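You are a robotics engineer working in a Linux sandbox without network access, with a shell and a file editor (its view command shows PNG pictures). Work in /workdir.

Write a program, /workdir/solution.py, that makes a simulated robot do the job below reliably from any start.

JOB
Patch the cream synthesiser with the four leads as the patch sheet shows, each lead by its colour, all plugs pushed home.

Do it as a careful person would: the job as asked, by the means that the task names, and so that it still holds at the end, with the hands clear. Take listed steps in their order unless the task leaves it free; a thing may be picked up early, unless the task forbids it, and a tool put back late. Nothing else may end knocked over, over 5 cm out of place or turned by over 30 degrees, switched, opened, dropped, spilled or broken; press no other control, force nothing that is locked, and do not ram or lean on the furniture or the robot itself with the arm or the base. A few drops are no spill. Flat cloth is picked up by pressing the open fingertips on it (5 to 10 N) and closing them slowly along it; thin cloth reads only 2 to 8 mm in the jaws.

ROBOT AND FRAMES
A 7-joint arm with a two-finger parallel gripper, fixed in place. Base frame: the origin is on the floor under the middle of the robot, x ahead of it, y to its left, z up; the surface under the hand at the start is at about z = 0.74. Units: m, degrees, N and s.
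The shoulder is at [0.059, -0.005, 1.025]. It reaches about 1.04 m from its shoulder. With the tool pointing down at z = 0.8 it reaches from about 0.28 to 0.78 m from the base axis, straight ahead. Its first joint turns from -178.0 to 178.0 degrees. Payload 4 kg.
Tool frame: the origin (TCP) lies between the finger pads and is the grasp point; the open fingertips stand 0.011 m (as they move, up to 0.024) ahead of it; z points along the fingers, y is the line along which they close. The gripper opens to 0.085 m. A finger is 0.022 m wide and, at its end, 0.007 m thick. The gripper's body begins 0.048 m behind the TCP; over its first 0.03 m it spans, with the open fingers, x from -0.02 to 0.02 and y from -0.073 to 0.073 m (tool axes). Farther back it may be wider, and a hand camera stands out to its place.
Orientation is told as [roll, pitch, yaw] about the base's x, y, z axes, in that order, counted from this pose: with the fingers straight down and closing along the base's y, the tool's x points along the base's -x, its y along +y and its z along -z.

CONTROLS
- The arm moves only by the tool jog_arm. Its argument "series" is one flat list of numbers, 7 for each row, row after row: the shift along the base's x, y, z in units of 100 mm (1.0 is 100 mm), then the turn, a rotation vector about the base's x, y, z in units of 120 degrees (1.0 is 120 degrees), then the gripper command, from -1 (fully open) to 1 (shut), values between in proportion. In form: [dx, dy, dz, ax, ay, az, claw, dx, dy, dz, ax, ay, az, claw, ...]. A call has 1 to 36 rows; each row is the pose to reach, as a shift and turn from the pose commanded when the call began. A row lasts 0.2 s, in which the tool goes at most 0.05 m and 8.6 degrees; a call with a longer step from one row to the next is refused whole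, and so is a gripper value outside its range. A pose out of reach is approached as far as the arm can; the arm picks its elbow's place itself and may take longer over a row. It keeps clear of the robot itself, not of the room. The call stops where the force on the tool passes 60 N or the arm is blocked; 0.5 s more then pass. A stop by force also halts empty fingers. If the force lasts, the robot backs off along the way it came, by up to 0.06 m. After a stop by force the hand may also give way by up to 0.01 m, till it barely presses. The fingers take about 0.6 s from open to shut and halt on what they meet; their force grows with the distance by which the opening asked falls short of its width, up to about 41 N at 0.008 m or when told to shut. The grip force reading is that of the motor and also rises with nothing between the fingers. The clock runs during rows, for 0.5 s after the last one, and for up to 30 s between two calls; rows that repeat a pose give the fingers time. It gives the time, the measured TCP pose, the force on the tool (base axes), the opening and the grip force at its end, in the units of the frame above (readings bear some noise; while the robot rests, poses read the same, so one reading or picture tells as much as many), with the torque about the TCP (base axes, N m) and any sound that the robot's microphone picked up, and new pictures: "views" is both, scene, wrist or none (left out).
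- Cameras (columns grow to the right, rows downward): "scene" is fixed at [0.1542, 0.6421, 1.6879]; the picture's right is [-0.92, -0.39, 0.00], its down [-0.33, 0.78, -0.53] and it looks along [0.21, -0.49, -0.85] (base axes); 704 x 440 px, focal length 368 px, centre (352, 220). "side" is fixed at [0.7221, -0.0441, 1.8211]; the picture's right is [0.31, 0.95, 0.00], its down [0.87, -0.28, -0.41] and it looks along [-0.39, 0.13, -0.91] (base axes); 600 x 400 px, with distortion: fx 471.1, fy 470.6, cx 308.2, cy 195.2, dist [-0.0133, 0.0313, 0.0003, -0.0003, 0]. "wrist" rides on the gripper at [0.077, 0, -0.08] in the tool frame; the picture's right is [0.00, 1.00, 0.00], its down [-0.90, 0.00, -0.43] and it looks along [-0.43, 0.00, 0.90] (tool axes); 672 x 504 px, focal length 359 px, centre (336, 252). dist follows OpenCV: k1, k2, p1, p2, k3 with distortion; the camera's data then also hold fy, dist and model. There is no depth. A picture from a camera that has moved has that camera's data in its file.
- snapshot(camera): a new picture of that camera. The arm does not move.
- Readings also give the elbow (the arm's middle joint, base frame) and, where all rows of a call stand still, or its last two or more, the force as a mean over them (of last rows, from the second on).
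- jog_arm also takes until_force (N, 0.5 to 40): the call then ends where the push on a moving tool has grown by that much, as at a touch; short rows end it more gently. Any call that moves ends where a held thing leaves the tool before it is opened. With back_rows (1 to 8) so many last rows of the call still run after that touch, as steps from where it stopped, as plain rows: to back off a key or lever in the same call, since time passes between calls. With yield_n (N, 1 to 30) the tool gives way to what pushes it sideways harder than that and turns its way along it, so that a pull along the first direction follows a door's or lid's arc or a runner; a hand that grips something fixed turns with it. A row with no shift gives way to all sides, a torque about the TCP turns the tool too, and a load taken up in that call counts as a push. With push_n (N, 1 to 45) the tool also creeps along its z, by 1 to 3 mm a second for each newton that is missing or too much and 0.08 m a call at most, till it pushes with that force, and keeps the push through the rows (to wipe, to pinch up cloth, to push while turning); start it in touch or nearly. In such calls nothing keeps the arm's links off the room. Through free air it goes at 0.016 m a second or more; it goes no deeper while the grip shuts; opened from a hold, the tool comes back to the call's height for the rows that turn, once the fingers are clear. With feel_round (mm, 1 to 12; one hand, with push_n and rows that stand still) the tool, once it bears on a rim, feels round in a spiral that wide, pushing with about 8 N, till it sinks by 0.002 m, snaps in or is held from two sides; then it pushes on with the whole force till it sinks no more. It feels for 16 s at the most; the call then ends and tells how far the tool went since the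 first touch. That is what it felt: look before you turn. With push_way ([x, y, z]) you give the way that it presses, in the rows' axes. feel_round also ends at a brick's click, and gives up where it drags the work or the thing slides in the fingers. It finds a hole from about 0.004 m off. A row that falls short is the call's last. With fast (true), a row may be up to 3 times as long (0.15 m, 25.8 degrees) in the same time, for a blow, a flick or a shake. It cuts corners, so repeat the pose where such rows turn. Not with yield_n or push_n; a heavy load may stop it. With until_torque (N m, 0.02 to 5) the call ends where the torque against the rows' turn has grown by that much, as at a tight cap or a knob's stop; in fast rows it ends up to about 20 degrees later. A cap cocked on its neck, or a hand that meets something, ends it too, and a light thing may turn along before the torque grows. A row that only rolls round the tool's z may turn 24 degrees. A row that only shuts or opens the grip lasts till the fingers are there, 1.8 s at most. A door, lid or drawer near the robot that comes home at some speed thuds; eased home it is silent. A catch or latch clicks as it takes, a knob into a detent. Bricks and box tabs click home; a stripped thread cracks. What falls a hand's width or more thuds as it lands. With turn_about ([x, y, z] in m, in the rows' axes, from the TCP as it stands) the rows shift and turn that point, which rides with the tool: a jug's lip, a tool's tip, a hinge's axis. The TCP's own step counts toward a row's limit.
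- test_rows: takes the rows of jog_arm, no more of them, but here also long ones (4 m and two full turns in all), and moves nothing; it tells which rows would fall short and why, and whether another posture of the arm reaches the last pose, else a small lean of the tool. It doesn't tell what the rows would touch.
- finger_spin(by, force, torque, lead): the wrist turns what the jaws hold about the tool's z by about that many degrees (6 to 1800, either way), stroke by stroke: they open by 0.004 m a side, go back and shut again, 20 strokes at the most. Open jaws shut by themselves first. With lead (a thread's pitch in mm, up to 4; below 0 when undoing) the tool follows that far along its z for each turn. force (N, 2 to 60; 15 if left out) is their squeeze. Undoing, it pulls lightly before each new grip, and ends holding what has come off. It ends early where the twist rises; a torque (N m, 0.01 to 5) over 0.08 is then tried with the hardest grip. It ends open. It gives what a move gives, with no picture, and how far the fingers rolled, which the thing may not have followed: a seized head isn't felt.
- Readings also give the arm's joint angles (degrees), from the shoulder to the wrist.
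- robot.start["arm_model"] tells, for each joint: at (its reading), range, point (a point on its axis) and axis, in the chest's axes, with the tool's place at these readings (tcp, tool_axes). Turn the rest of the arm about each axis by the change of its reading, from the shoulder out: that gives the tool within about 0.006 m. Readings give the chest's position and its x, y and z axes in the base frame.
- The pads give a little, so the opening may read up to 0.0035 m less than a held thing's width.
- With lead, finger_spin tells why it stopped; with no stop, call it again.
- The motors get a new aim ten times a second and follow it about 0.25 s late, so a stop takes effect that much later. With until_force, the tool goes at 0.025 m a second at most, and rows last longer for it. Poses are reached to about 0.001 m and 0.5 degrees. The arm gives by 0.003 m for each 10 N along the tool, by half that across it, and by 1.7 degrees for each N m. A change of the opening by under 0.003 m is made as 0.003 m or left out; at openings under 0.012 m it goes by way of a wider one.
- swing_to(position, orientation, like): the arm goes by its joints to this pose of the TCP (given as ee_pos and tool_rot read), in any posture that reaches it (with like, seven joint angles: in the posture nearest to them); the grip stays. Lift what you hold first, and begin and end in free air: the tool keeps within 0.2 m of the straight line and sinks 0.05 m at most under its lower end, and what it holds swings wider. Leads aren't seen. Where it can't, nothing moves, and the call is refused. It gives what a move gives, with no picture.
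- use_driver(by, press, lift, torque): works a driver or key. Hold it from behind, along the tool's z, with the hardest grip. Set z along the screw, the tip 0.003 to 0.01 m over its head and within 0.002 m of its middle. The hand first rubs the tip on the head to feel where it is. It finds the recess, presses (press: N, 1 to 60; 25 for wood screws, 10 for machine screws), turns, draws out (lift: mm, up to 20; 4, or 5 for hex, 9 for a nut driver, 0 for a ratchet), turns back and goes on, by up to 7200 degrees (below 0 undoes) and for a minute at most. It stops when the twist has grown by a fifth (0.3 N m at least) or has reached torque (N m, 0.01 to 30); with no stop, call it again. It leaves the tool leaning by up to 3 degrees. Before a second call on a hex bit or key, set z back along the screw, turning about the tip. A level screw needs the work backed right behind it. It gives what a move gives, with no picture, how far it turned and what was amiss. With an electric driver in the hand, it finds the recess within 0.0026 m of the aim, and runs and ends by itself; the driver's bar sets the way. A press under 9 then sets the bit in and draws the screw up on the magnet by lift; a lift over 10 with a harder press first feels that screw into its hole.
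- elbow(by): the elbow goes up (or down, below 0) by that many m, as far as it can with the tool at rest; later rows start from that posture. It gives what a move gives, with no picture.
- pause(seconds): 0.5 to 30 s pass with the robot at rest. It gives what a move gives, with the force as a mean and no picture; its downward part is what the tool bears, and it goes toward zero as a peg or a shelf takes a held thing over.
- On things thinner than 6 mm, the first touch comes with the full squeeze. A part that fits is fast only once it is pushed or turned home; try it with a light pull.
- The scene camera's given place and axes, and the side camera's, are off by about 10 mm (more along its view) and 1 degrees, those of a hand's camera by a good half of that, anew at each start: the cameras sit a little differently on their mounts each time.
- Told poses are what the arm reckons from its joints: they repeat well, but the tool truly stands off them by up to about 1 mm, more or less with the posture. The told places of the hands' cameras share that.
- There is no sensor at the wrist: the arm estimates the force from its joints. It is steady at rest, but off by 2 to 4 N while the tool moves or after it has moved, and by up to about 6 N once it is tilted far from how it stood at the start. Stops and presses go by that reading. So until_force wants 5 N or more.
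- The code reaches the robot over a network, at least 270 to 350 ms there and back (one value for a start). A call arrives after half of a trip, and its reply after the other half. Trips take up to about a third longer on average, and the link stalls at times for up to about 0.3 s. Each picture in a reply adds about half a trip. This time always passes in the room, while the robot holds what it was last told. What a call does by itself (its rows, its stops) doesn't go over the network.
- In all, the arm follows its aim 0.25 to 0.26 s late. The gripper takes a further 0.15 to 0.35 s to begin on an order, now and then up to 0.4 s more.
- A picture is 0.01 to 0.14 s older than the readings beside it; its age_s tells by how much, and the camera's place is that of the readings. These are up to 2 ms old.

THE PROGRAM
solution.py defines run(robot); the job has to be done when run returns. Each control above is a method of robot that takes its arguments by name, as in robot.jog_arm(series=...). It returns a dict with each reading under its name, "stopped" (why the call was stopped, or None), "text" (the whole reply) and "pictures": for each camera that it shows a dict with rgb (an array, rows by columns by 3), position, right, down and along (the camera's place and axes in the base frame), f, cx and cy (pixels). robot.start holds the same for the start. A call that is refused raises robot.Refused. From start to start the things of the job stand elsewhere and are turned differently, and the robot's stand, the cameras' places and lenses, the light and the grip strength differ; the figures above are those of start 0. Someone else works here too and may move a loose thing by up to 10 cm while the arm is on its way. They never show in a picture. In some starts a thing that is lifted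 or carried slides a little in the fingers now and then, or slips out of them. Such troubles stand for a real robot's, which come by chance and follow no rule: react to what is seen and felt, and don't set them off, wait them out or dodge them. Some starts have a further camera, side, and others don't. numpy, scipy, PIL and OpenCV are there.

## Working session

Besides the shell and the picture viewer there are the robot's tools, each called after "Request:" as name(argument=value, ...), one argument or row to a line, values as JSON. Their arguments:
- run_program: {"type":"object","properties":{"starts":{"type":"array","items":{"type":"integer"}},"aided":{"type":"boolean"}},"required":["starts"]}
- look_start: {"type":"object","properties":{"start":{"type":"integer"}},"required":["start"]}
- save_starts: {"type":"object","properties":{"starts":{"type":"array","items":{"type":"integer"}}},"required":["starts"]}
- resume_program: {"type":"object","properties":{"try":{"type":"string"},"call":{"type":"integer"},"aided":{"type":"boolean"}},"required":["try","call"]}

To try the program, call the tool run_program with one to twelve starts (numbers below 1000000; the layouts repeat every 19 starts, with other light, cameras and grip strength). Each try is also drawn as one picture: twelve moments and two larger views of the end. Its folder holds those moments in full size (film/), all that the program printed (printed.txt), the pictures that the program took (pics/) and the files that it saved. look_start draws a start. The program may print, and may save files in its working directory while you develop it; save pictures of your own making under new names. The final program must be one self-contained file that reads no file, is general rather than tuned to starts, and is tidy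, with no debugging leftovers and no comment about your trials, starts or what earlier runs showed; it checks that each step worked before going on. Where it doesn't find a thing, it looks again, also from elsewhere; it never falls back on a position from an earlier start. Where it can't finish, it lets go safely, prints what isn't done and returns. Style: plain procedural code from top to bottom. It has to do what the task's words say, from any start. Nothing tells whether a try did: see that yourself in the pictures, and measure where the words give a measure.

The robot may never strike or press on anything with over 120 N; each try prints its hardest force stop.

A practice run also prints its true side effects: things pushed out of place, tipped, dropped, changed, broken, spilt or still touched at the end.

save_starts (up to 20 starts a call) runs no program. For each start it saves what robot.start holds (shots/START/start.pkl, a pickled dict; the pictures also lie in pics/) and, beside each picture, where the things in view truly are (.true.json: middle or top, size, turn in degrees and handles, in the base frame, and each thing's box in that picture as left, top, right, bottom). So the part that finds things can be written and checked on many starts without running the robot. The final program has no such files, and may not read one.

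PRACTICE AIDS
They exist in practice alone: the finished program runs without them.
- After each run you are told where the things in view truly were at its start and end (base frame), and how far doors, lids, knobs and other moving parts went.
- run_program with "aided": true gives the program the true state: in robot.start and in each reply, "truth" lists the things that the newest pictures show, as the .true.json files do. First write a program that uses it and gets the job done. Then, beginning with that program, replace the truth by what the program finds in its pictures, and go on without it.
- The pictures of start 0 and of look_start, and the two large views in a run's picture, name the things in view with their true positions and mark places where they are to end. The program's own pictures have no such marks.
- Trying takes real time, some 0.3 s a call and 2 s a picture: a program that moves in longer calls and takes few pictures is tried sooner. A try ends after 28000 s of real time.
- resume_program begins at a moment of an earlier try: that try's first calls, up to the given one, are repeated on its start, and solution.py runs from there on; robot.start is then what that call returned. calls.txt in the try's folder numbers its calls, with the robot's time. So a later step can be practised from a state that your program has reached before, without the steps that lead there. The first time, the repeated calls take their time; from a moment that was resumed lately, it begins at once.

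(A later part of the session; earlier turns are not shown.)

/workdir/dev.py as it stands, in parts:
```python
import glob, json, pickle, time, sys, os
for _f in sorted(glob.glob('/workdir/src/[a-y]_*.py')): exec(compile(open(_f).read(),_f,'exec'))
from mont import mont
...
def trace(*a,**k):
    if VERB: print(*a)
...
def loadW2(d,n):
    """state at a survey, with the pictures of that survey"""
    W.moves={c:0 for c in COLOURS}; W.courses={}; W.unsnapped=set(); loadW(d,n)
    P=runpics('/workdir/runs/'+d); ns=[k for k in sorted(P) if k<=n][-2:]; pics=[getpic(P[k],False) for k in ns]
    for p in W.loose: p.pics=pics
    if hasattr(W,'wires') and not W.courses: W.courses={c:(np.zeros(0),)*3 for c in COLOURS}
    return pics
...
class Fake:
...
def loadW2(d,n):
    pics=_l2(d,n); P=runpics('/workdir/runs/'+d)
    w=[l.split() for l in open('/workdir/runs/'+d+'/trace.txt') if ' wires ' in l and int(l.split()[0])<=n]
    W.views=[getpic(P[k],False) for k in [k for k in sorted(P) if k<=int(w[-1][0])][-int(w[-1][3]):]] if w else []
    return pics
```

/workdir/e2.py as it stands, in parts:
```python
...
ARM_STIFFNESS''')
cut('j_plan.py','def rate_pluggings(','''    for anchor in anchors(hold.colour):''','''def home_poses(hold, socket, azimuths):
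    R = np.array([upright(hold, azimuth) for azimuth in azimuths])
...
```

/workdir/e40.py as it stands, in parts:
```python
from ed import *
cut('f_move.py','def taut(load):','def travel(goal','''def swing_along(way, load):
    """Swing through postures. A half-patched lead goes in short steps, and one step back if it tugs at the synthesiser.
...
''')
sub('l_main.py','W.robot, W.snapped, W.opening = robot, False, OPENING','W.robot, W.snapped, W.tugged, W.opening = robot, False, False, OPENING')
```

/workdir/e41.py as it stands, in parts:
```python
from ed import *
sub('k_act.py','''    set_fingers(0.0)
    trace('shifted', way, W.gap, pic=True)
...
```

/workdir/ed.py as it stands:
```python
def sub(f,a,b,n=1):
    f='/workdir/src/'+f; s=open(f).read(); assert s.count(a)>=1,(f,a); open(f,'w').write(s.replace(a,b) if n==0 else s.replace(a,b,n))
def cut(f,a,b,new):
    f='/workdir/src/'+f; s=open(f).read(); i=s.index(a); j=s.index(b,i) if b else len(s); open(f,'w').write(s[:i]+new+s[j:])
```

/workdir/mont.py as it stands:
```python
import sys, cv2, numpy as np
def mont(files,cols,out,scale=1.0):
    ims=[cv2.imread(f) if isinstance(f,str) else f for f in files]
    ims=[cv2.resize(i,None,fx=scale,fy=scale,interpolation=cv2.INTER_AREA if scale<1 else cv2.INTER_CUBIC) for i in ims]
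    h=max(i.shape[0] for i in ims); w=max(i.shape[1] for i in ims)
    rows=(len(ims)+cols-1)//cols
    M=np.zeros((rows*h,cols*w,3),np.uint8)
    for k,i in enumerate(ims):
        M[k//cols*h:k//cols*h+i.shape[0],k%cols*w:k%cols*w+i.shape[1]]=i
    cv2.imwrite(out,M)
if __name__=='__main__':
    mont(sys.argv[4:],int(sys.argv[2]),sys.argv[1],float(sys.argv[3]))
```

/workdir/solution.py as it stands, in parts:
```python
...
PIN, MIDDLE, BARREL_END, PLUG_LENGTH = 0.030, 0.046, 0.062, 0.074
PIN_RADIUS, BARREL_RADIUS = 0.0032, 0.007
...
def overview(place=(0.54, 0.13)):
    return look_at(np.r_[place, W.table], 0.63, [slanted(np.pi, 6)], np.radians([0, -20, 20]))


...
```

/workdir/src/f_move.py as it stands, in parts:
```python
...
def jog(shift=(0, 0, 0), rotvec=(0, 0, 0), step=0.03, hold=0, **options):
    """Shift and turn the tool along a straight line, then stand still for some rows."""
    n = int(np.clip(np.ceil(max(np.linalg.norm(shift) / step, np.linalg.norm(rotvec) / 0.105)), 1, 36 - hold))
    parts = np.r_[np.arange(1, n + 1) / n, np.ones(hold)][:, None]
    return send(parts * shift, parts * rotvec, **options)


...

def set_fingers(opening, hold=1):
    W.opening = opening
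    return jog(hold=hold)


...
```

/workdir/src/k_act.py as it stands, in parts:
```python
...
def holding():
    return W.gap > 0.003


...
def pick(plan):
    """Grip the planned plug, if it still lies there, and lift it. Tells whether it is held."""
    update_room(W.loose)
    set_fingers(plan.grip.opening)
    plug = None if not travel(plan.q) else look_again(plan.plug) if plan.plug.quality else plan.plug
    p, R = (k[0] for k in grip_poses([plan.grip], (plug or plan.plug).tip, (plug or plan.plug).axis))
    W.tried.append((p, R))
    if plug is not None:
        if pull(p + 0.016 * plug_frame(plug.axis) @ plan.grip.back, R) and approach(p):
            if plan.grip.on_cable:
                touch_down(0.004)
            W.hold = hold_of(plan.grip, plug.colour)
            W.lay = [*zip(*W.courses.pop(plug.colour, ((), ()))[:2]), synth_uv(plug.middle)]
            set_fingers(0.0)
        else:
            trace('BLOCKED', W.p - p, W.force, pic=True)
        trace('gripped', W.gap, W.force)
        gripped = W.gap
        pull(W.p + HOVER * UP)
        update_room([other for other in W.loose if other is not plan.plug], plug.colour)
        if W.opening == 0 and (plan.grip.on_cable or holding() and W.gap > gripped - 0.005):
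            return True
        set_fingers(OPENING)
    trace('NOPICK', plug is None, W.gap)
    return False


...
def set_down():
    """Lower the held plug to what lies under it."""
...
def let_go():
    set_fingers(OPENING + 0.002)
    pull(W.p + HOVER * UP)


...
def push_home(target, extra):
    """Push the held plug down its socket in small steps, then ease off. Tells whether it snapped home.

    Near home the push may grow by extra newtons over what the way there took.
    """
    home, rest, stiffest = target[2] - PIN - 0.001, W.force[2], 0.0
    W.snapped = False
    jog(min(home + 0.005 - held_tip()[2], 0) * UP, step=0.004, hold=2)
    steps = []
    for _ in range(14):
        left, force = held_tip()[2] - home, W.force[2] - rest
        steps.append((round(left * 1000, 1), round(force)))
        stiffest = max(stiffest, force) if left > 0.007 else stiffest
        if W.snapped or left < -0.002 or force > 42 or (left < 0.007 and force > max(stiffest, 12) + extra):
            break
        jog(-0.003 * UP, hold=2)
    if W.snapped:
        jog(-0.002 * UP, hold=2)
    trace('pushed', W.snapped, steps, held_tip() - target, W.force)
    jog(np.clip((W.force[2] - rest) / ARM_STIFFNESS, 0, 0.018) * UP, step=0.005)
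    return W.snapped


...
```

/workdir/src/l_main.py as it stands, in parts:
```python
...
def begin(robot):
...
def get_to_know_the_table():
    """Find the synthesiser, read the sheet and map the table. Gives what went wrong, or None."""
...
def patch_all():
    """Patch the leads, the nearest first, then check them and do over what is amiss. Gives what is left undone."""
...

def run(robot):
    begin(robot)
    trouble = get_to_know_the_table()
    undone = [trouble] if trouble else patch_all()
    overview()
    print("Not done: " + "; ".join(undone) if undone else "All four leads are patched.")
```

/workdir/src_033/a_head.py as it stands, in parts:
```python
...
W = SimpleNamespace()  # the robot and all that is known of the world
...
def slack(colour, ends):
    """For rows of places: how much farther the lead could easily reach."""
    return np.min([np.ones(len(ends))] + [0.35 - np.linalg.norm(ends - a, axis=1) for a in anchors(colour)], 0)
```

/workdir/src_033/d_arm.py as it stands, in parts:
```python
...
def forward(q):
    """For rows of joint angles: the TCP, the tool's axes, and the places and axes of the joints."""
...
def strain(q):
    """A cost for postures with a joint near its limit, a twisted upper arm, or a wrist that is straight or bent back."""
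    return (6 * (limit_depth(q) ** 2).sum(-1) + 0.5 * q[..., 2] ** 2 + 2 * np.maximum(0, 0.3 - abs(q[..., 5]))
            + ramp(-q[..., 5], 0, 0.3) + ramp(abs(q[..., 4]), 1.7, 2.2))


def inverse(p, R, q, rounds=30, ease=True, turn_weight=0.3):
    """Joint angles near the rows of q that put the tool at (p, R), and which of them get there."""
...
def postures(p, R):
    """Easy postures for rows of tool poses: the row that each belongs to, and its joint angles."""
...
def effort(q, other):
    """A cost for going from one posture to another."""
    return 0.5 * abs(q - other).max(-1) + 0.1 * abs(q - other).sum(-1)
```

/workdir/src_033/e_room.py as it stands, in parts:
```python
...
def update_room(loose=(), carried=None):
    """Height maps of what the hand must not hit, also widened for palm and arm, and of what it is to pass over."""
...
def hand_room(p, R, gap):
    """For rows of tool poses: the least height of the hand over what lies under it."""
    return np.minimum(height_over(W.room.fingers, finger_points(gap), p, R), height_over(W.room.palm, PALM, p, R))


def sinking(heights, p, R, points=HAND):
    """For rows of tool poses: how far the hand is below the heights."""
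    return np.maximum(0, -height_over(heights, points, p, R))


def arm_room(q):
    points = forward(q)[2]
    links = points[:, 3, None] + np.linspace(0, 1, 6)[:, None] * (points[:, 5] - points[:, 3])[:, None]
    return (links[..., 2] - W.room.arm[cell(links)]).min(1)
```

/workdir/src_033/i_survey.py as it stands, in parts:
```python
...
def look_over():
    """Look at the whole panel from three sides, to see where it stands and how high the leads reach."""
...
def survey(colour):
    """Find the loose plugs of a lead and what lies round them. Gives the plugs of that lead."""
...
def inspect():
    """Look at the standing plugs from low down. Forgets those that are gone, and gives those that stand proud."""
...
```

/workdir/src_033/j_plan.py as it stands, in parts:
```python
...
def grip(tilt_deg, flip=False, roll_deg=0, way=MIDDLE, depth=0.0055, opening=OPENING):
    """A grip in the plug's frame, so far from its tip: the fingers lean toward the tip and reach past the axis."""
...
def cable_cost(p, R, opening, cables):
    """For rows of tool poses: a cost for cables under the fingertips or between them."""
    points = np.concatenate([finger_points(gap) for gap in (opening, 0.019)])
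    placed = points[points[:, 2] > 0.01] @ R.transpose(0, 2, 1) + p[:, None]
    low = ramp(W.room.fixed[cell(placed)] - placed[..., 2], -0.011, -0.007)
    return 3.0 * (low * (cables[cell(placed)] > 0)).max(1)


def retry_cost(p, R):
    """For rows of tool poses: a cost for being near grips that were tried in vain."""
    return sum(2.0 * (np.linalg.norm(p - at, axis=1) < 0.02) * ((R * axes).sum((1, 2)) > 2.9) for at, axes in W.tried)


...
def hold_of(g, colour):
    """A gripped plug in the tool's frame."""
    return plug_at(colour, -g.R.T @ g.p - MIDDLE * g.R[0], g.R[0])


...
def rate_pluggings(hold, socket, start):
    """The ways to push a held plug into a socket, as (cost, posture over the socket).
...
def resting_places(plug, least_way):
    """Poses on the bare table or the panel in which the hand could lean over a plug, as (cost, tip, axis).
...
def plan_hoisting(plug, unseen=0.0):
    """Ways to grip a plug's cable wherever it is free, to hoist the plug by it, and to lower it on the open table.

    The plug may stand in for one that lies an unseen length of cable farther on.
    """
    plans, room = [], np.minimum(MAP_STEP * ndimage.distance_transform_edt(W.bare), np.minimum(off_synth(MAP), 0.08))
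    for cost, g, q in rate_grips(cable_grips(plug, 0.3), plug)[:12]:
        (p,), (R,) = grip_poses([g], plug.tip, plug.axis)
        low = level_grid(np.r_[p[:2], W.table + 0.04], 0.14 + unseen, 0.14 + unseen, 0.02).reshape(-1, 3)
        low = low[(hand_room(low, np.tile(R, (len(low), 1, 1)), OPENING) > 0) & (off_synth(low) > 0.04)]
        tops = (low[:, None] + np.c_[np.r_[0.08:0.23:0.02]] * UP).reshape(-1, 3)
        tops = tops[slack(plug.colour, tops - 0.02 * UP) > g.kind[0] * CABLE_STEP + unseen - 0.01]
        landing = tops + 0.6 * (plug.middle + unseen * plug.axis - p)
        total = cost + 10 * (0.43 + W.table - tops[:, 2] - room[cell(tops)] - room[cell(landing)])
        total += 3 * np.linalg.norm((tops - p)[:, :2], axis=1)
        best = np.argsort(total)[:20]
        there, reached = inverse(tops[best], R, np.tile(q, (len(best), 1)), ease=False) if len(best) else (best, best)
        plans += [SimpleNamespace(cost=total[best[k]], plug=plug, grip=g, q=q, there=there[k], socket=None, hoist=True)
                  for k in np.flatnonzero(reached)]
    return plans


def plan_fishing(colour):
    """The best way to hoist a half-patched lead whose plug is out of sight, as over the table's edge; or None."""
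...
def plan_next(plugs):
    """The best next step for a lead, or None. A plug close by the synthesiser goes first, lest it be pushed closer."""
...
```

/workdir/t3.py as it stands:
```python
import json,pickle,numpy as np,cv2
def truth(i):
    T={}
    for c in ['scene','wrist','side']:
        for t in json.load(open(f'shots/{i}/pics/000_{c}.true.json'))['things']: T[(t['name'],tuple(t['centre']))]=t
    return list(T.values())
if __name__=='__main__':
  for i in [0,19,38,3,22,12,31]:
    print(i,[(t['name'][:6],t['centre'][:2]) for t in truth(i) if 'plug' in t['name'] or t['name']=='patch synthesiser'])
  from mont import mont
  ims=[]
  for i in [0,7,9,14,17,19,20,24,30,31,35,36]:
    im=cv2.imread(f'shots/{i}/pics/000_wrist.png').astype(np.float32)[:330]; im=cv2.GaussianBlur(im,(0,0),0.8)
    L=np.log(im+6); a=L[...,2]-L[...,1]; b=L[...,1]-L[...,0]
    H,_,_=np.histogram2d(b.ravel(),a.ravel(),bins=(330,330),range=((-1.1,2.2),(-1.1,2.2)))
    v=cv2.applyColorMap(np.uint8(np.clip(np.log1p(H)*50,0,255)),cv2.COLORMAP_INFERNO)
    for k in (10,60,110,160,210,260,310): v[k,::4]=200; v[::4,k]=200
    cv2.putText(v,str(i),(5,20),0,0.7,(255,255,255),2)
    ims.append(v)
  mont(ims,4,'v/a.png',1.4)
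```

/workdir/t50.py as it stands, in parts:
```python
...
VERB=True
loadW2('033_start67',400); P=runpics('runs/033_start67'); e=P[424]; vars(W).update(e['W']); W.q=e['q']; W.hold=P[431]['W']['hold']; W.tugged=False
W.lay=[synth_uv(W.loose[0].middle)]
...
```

```bash
cd /workdir; cat src/h_plug.py
```

```text
# ---------------------------------------------------------------- finding plugs

def ramp(value, low, high):
    return np.clip((value - low) / (high - low), 0, 1)


def colour_map(pic, colour):
    """How surely each pixel shows a lead of this colour, judged against the colour of the table."""
    if colour not in pic:
        rgb = blur(pic["rgb"].astype(np.float32), 0.6)
        a, b = np.moveaxis(chroma(rgb) - W.wood, -1, 0)
        if colour == "red":
            sure = ramp(a - 0.5 * b, 0.3, 0.65)
        elif colour == "yellow":
            sure = ramp(b - 0.7 * abs(a + 0.05), 0.12, 0.45)
        elif colour == "green":
            sure = ramp(-a - 0.5 * np.maximum(b - 0.3, 0), 0.15, 0.42) * ramp(b - 0.6 * a, 0.0, 0.2)
        else:
            sure = ramp(-a - b, 0.55, 0.95) * ramp(-a, 0.12, 0.28)
        sure = (sure * ramp(rgb.max(2), 12, 30)).astype(np.float32)
        pic[colour] = cv2.morphologyEx(sure, cv2.MORPH_CLOSE, cv2.getStructuringElement(cv2.MORPH_ELLIPSE, (5, 5)))
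    return pic[colour]


def cable_map(pic, colour):
    """How surely each pixel shows a thin cable of this colour, judged against what lies round it."""
    rgb, ground = blur(pic["rgb"].astype(np.float32), 0.7), cv2.medianBlur(pic["rgb"], 25)
    tint, ink = chroma(rgb) - chroma(ground), unit(INKS[colour])
    sure = ramp(tint @ ink - 0.7 * abs(tint @ [ink[1], -ink[0]]), 0.04, 0.2) * ramp(rgb.max(2), 15, 40)
    if colour == "blue":
        sure *= (rgb[..., 0] < 0.9 * ground[..., 0]) | (ground[..., 0] < 70)
    return np.where(unhidden(pic) > 0, blur(sure, 1.0), UNSEEN).astype(np.float32)


def unhidden(pic):
    """1 where the fingers don't hide the picture."""
    if "unhidden" not in pic:
        mask = np.ones(pic["rgb"].shape[:2], np.float32)
        points = np.r_[finger_points(pic["gap"]), box_points((-0.016, 0.016), (-0.04, 0.04), (-0.043, -0.031), 0.01)]
        for side in (-1, 1):
            half = points[side * points[:, 1] >= pic["gap"] / 2 - 1e-6]
            pixels = project(pic, half @ pic["tool"].T + pic["tcp"]).astype(np.int32)
            cv2.fillConvexPoly(mask, cv2.convexHull(pixels), 0.0)
        pic["unhidden"] = cv2.erode(mask, np.ones((5, 5)))
    return pic["unhidden"]


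def shades(pic, sigma):
    if sigma not in pic:
        pic[sigma] = blur(np.log(pic["rgb"].astype(np.float32) + 30), sigma)
    return pic[sigma]


def colour_outline():
    """Points on a plug's coloured outline: way from the tip, to the side, round the rim; normal; weight."""
    rows = []
    for side in (-1, 1):
        rows += [(way, side * BARREL_RADIUS, 0, 0, side, 1) for way in np.linspace(PIN + 0.002, BARREL_END - 0.002, 8)]
        rows += [(PIN, side * BARREL_RADIUS * np.cos(a), BARREL_RADIUS * np.sin(a), 1, 0, 1.3) for a in (0.6, 0.8, 0.95)]
        rows += [(BARREL_END, side * 0.0062, -0.003, -1, 0, 0.7)]
        rows += [(way, side * r, 0, 0, side, 0.7) for way, r in ((0.065, 0.0043), (0.069, 0.0034), (0.073, 0.0026))]
    return np.array(rows).T


def edge_strokes():
    """Short strokes on a plug's edges: way from the tip, radius, angle from the camera; then their changes."""
    rows = []
    for first, last, count in (((0.004, 0.003), (0.025, 0.003), 8), ((0.031, 0.00685), (0.059, 0.00625), 10),
                               ((0.064, 0.0043), (0.0725, 0.0032), 5)):
        slope = (last[1] - first[1]) / (last[0] - first[0])
        rows += [(way, radius, angle, 0.001, 0.001 * slope, 0)
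                 for way, radius in np.linspace(first, last, count) for angle in (-1.52, 1.52)]
    for way, radius, angles in ((0.0002, 0.0018, (0.15, 0.5, 0.8)), (0.001, 0.00245, (0.8, 1.0, 1.2)),
                                (PIN, 0.00695, (0.12, 0.36, 0.6, 0.85, 1.1)), (0.0615, 0.0062, (0.15, 0.45, 0.75, 1.0)),
                                (BARREL_END, 0.0045, (0.25, 0.75)), (PLUG_LENGTH, 0.003, (0.3, 0.8, 1.15))):
        rows += [(way, radius, side * angle, 0, 0, 0.1) for angle in angles for side in (-1, 1)]
    return np.array(rows).T


OUTLINE, STROKES = colour_outline(), edge_strokes()


def units(rows):
    return rows / (np.linalg.norm(rows, axis=-1, keepdims=True) + 1e-9)


def colour_score(pics, colour, tips, axes, reach):
    """For rows of plug poses: how well the colour ends within reach of the outline, in the mean over the pictures."""
    way, aside, around, forth, out, weight = OUTLINE[..., None]
    core = np.c_[[0.005, 0.013, 0.036, 0.046, 0.056, 0.066, 0.071]]
    total, seen = 0.0, 0.0
    for pic in pics:
        colours, clear = colour_map(pic, colour), unhidden(pic)
        sight = units(tips - MIDDLE * axes - camera_pose(pic)[0])
        side = units(np.cross(axes, sight))
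        ahead, rim = np.cross(sight, side), np.cross(side, axes)
        rim *= np.sign((rim * ahead).sum(1, keepdims=True))
        points = tips[:, None] - way * axes[:, None] + aside * side[:, None] + around * rim[:, None]
        normals = reach * (forth * ahead[:, None] + out * side[:, None])
        inner, outer = project(pic, points - normals), project(pic, points + normals)
        shown = sample(clear, inner) * weight.T
        middle = project(pic, tips[:, None] - core * axes[:, None])
        wrong = (abs(sample(colours, middle) - (core.T > PIN)) * sample(clear, middle)).sum(1)
        total += ((sample(colours, inner) - sample(colours, outer)) * shown).sum(1) - 1.5 * wrong
        seen += np.maximum(shown.sum(1), 0.6 * weight.sum())
    return total / seen


def edge_score(pics, tips, axes, sigma, hidden=0.0):
    """For rows of plug poses: how well the pictures, blurred by sigma, show edges along the strokes not hidden."""
    strokes, total, seen = STROKES[:, STROKES[0] >= hidden, None], 0.0, 0.0
    for pic in pics:
        side = units(np.cross(axes, camera_pose(pic)[0] - tips))[:, None]
        toward = np.cross(side, axes[:, None])
        at, on = (project(pic, tips[:, None] - way * axes[:, None] + r * (np.cos(a) * toward + np.sin(a) * side))
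                  for way, r, a in (strokes[:3], strokes[:3] + strokes[3:]))
        across = 1.15 * sigma * units((on - at)[..., ::-1] * [1, -1])
        step = np.linalg.norm(sample(shades(pic, sigma), at + across) - sample(shades(pic, sigma), at - across), axis=-1)
        shown = sample(unhidden(pic), at)
        total += (step / (step + 0.25) * shown).sum(1)
        seen += np.maximum(shown.sum(1), 0.6 * shown.shape[1])
    return total / seen


def plug_score(pics, colour, tips, axes, sigma=0.7):
    return edge_score(pics, tips, axes, sigma) + 0.3 * colour_score(pics, colour, tips, axes, 0.0017 * sigma)


def plug_at(colour, middle, axis, quality=0.0):
    return SimpleNamespace(colour=colour, middle=middle, axis=axis, tip=middle + MIDDLE * axis, quality=quality)


def plug_frame(axis, side=None):
    """Axes x along the plug, y level or else toward the given side, and z across both."""
    side = np.cross(UP, axis) + [1e-9, 0, 0] if side is None else side
    side = unit(side - axis * (side @ axis))
    return np.c_[axis, side, np.cross(axis, side)]


def varied(plug, frame, rows):
    """Tips and axes for rows of three shifts and two leans of a plug, along the axes of the frame."""
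    axes = units(plug.axis + rows[:, 3:] @ frame[:, 1:].T)
    return plug.middle + rows[:, :3] @ frame.T + MIDDLE * axes, axes


def climb(score, plug, spread, rounds, side=None):
    """Improve a plug's pose by rounds of sampling that close in on the best score(tips, axes)."""
    rng, frame = np.random.default_rng(0), plug_frame(plug.axis, side)
    x, scatter = np.zeros(5), np.eye(5)
    for _ in range(rounds):
        rows = x + rng.normal(size=(160, 5)) @ np.linalg.cholesky(scatter + 1e-6 * np.eye(5)).T
        best = rows[np.argsort(-score(*varied(plug, frame, rows * spread)))[:16]]
        x, scatter = best.mean(0), 0.4 * scatter + 0.6 * (best - x).T @ (best - x) / len(best)
    tips, axes = varied(plug, frame, x[None] * spread)
    return plug_at(plug.colour, tips[0] - MIDDLE * axes[0], axes[0], score(tips, axes)[0])


def refine_plug(pics, plug):
    """Fit a loose plug finely; one that comes out a little inside what it lies on is raised."""
    plug = climb(lambda *poses: plug_score(pics, plug.colour, *poses), plug, [0.002, 0.002, 0.003, 0.05, 0.2], 16)
    ends = [(plug.tip - way * plug.axis, r) for way, r in ((0, PIN_RADIUS), (PIN, BARREL_RADIUS), (BARREL_END, BARREL_RADIUS))]
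    sunk = max(support(end) + r * np.hypot(*plug.axis[:2]) - end[2] for end, r in ends)
    return plug_at(plug.colour, plug.middle + sunk * (0 < sunk < 0.004) * UP, plug.axis, plug.quality)


def cover(pic, mask, a, b, radius):
    """Zero a rod between two points in a picture-sized mask."""
    ends = project(pic, np.array([a, b])).round().astype(int).clip(-5000, 5000)
    depth = max(((a + b) / 2 - camera_pose(pic)[0]) @ pic["along"], 0.05)
    cv2.line(mask, ends[0].tolist(), ends[1].tolist(), 0.0, int(2 * radius * pic["f"] / depth) + 2)


def thick_spots(pic, colour):
    """Pixels where the colour is as wide as a plug's barrel, the clearest first; seated plugs are left out."""
    colours = colour_map(pic, colour) * unhidden(pic)
    for socket in W.seated:
        cover(pic, colours, socket_point(socket), socket_point(socket) + 0.04 * UP, 0.009)
    width = 0.014 * pic["f"] / (camera_pose(pic)[0][2] - W.table)
    thick = blur(colours, 0.35 * width) - blur(colours, 1.5 * width)
    spots = []
    while len(spots) < 6 and thick.max() > 0.17:
        spots.append(cv2.minMaxLoc(thick)[3])
        cv2.circle(thick, spots[-1], int(1.5 * width), 0.0, -1)
    return spots


def plug_on_ray(pics, colour, pic, pixel):
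    """The plug that fits the pictures best among those whose barrel one of them shows at this pixel, or None."""
    heights, yaws, pitches = (k.reshape(-1, 1) for k in np.meshgrid(
        W.table + BARREL_RADIUS + np.r_[0:0.1:0.0097], np.radians(np.r_[0:360:20]), np.radians([20, 0, -20, -45, -70])))
    middles = on_level(pic, [pixel], heights)
    axes = np.c_[np.cos(pitches) * np.cos(yaws), np.cos(pitches) * np.sin(yaws), np.sin(pitches)]
    k = np.argmax(colour_score(pics, colour, middles + MIDDLE * axes, axes, 0.0035) - 0.05 * abs(pitches[:, 0]))
    rough = [climb(lambda *poses: colour_score(pics, colour, *poses, 0.002), plug_at(colour, middles[k], axis),
                   [0.004, 0.003, 0.005, 0.2, 0.25], 7) for axis in (axes[k], -axes[k])]
    enough = max(0.3, max(plug.quality for plug in rough) - 0.2)
    return max((refine_plug(pics, plug) for plug in rough if plug.quality > enough),
               key=lambda plug: plug.quality, default=None)


def find_plugs(pics, colour):
    """The loose plugs of one colour that the pictures show, the surest first."""
    plugs = []
    for pic in pics:
        for pixel in thick_spots(pic, colour):
            unexplained = np.ones(pic["rgb"].shape[:2], np.float32)
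            for plug in plugs:
                cover(pic, unexplained, plug.tip - 0.034 * plug.axis, plug.tip - 0.068 * plug.axis, 0.007)
            plug = plug_on_ray(pics, colour, pic, pixel) if unexplained[pixel[::-1]] else None
            known = [other.middle for other in plugs] + [socket_point(s) + h * UP for s in W.seated for h in (0.016, 0.03)]
            if (plug is not None and plug.quality > 0.63 and plug.middle[2] > support(plug.middle)
                    and plug.tip[2] > (W.synth[2] if off_synth(plug.tip) < -0.004 else W.table) - 0.004
                    and all(np.linalg.norm(plug.middle - place) > 0.011 for place in known)):
                plug.pics = pics
                plugs.append(plug)
    return sorted(plugs, key=lambda plug: -plug.quality)[:2]


def measure_hold(pic, hold):
    """How the held plug sits in the tool's frame, or None if it isn't seen.

    It may have slid far, but it takes clear edges to depart from the given hold.
    """
    pics, R = [dict(pic, unhidden=np.ones(pic["rgb"].shape[:2], np.float32))], pic["tool"]
    before = plug_at(hold.colour, pic["tcp"] + R @ hold.middle, R @ hold.axis)
    doubt, enough = (0.003, 0.48) if hold.quality else (0.005, 0.53)

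    def score(tips, axes):
        change = ((tips - before.tip) ** 2).sum(1) + ((0.03 * (axes - before.axis)) ** 2).sum(1)
        return plug_score(pics, hold.colour, tips, axes) - 0.055 * change / (change + doubt**2)

    rows = np.stack(np.meshgrid(np.r_[-0.02:0.021:0.00125], 0, np.r_[-0.009:0.01:0.003], 0, np.r_[-0.48:0.5:0.08]), -1)
    tips, axes = varied(before, plug_frame(before.axis, R[:, 1]), rows.reshape(-1, 5))
    rough = np.argsort(-plug_score(pics, hold.colour, tips, axes, 1.6))[[0, 3, 12]]
    starts = [before] + [plug_at(hold.colour, tips[k] - MIDDLE * axes[k], axes[k]) for k in rough]
    plug = max((climb(score, start, [0.0015, 0.0006, 0.002, 0.006, 0.06], 16, R[:, 1]) for start in starts),
               key=lambda plug: plug.quality)
    trace('hold', plug.quality, R.T @ (plug.tip - pic["tcp"]), np.degrees(np.arcsin(plug.axis @ R[:, 2])))
    hold = plug_at(hold.colour, R.T @ (plug.middle - pic["tcp"]), R.T @ plug.axis, plug.quality)
    barrel = hold.tip - np.c_[np.r_[PIN + 0.003:BARREL_END:0.002]] * hold.axis
    between_pads = ((abs(barrel[:, 0]) < 0.0135) & (barrel[:, 2] < 0.027)).any()
    return hold if hold.quality > enough and between_pads else None


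def find_slid(pic, plug):
    """A plug that lies between the loosened fingers, where it may have slid far along them; or None."""
    rows = np.stack(np.meshgrid(np.r_[-0.06:0.03:0.0015], np.r_[-0.009:0.01:0.003], 0, np.r_[-0.56:0.57:0.07], 0), -1)
    tips, axes = varied(plug, plug_frame(plug.axis), rows.reshape(-1, 5))
    k = np.argmax(plug_score([pic], plug.colour, tips, axes, 1.6))
    plug = climb(lambda *poses: plug_score([pic], plug.colour, *poses),
                 plug_at(plug.colour, tips[k] - MIDDLE * axes[k], axes[k]), [0.0015, 0.001, 0.0003, 0.03, 0.01], 8)
    return plug if plug.quality > 0.4 else None


def standing_height(pics, socket):
    """How far the plug in a socket stands proud of home, and how well such a plug fits the pictures."""
    shifts = np.stack(np.meshgrid(*[np.r_[-0.001:0.0011:0.0005]] * 2, np.r_[-0.002:0.02:0.0005]), -1).reshape(-1, 3)
    tips, axes = socket_point(socket) + shifts + (NUT - PIN) * UP, np.tile(-UP, (len(shifts), 1))
    score = edge_score(pics, tips, axes, 0.7, PIN)
    return shifts[score.argmax(), 2], score.max()


def trace_cable(pics, colour, start, direction, length):
    """The course of a cable that leaves start in this direction, and how surely each picture shows its points."""
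    maps = [cable_map(pic, colour) for pic in pics]
    rng, courses, directions, costs = np.random.default_rng(0), start[None, None], direction[None], np.zeros(1)

    def seen(points):
        return np.array([sample(image, project(pic, points[None]), UNSEEN)[0] for pic, image in zip(pics, maps)])

    for _ in range(int(length / CABLE_STEP)):
        parent = np.arange(20000) % len(courses)
        onward = units(directions[parent] + rng.normal(size=(len(parent), 3)) * rng.choice([0.1, 0.4], (len(parent), 1)))
        points = courses[parent, -1] + CABLE_STEP * onward
        doubt, height = -np.log(0.1 + seen(points)), points[:, 2] - support(points)
        cost = (costs[parent] + 0.5 * (doubt.max(0) + doubt.mean(0)) + 2.5 * (1 - (onward * directions[parent]).sum(1))
                + 3 * height + 300 * np.maximum(0, -height))
        order = np.argsort(cost)
        places = np.rint(np.c_[points / 0.003, onward / 0.6])[order] @ rng.random(6)
        best = order[np.sort(np.unique(places, return_index=True)[1])[:1200]]
        courses = np.concatenate([courses[parent[best]], points[best, None]], 1)
        doubled_back = np.linalg.norm(courses[:, :-5] - courses[:, -1:], axis=2).min(1, initial=1.0) < 0.02
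        directions, costs = onward[best], cost[best] + 1.5 * doubled_back
    return courses[costs.argmin()], seen(courses[costs.argmin()])


def follow_cable(pics, plug, length):
    """The course of the cable behind a plug, and which of its points can be trusted."""
    course, sure = trace_cable(pics, plug.colour, plug.tip - PLUG_LENGTH * plug.axis, -plug.axis, length)
    sure = np.sort(sure, 0)[-2:].min(0)
    return course, (sure > 0.4) & (np.cumsum(sure) > 0.4 * np.arange(1, len(sure) + 1))


def wood_colour(pic):
    """The colour of the table, from a band round the synthesiser."""
    u, v = np.meshgrid(np.r_[-0.3:0.3:0.005], np.r_[-0.16:0.12:0.005])
    band = (abs(u) > 0.22) | (v < -0.13)
    pixels = project(pic, synth_point(u, v, -SYNTH_HEIGHT))
    return np.median(chroma(sample(blur(pic["rgb"], 1), pixels))[band & in_picture(pic, pixels)], 0)
```

```bash
cd /workdir; cat > t51.py <<'E'
exec(open('dev.py').read())
import scipy; print(scipy.__version__,np.__version__,cv2.__version__)
loadW2('033_start67',400); update_room()
q=np.zeros((0,7)); p=np.zeros((0,3)); R=np.zeros((0,3,3))
for name,f in dict(fw=lambda:forward(q),inv=lambda:inverse(p,R,q),hr=lambda:hand_room(p,R,0.02),ar=lambda:arm_room(q),sk=lambda:sinking(W.room.wires,p,R),st=lambda:strain(q)+effort(q,W.q),po=lambda:postures(p,R),sl=lambda:slack('green',p),rc=lambda:retry_cost(p,R),cc=lambda:cable_cost(p,R,0.024,W.cables['red'])).items():
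    try: f(); print(name,'ok',end='; ')
    except Exception as e: print(name,repr(e)[:80])
# planners with no room at all
W.clutter=W.clutter*0+0.5; update_room()
plug=W.loose[0]; W.robot=Fake()
for name,f in dict(pn=lambda:plan_next([plug]),rp=lambda:rate_pluggings(hold_of(grip(55),'green'),(1,2),W.q),rest=lambda:resting_places(plug,0.07),fish=lambda:plan_fishing('green'),look=lambda:look_over(),insp=lambda:inspect(),surv=lambda:survey('red')).items():
    try: r=f(); print(name,'ok',str(r)[:30],end='; ')
    except Exception as e:
        import traceback; print(name,traceback.format_exc()[-300:])
E
python3 t51.py
```

```text
1.16.1 2.3.5 4.12.0
fw ok; inv ok; hr ok; ar ok; sk ok; st ok; po ok; sl ok; rc ok; cc ok; pn ok None; rp ok []; rest ok []; fish ok None; look ok None; insp ok []; surv ok []; 
```

```bash
cd /workdir; cat > e42.py <<'E'
from ed import *
cut('l_main.py','def run(robot):',None,'''def run(robot):
    begin(robot)
    try:
        trouble = get_to_know_the_table()
        undone = [trouble] if trouble else patch_all()
    except Exception as fault:
        trace('CRASH', traceback.format_exc())
        undone = [f"the work broke off ({fault}) with {len(W.seated)} plugs in, and they weren't checked"]
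        if W.opening == 0 and holding():
            set_down()
        let_go()
    overview()
    print("Not done: " + "; ".join(undone) if undone else "All four leads are patched.")
''')
sub('k_act.py','''        else:
            trace('BLOCKED\'''','''        else:  # DEBUG
            trace('BLOCKED\'''')
sub('k_act.py','    steps = []\n','    steps = []  # DEBUG\n')
sub('k_act.py','round(force)))\n','round(force)))  # DEBUG\n')
sub('f_move.py','''def set_fingers(opening, hold=1):
    W.opening = opening
    return jog(hold=hold)''','''def set_fingers(opening):
    W.opening = opening
    jog(hold=1)''')
sub('j_plan.py','''        there, reached = inverse(tops[best], R, np.tile(q, (len(best), 1)), ease=False) if len(best) else (best, best)
''','''        there, reached = inverse(tops[best], R, np.tile(q, (len(best), 1)), ease=False)
''')
sub('h_plug.py','''    ends = [(plug.tip - way * plug.axis, r) for way, r in ((0, PIN_RADIUS), (PIN, BARREL_RADIUS), (BARREL_END, BARREL_RADIUS))]
''','''    ends = [(plug.tip - way * plug.axis, r)
            for way, r in ((0, PIN_RADIUS), (PIN, BARREL_RADIUS), (BARREL_END, BARREL_RADIUS))]
''')
E
python3 e42.py; grep -n 'set_fingers(.*,' src/*.py; cat > tidy.py <<'E'
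import glob,re,ast
src=''.join(open(f).read() for f in sorted(glob.glob('/workdir/src/[a-y]_*.py')))
out='\n'.join(l for l in src.split('\n') if not re.match(r'\s*trace\(',l) and not l.endswith('# DEBUG'))
t=ast.parse(out)
assert not re.search(r'\btrace\(|DEBUG|traceback|pickle|open\(',out.replace('_open(',''))
open('/workdir/solution.py','w').write(out)
print(len(out.split('\n')),'lines; longest',max(map(len,out.split('\n'))))
import builtins
top={n.name for n in t.body if isinstance(n,ast.FunctionDef)}|{x.id for n in t.body if isinstance(n,ast.Assign) for x in ast.walk(n) if isinstance(x,ast.Name)}|{a.asname or a.name for n in t.body if isinstance(n,(ast.Import,ast.ImportFrom)) for a in n.names}
for f in t.body:
    if isinstance(f,ast.FunctionDef):
        st={n.id for n in ast.walk(f) if isinstance(n,ast.Name) and isinstance(n.ctx,ast.Store)}|{n.arg for n in ast.walk(f) if isinstance(n,ast.arg)}|{n.name for n in ast.walk(f) if isinstance(n,(ast.FunctionDef,ast.ExceptHandler)) and n is not f}
        ld={n.id for n in ast.walk(f) if isinstance(n,ast.Name) and isinstance(n.ctx,ast.Load)}
        if st-ld-{'_'}: print('unused in',f.name,st-ld-{'_'})
        if ld-st-top-set(dir(builtins)): print('undefined in',f.name,ld-st-top-set(dir(builtins)))
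E
python3 tidy.py; python3 - <<'E'
exec(open('/workdir/dev.py').read())
loadW2('033_start67',400)
print(inverse(np.zeros((0,3)),np.eye(3),np.tile(W.q,(0,1)),ease=False))
E
sh build.sh; rm -rf src_037; cp -r src src_037
```

```text
2006 lines; longest 124
unused in swing {None}
(array([], shape=(0, 7), dtype=float64), array([], dtype=bool))
2091 solution.py
```

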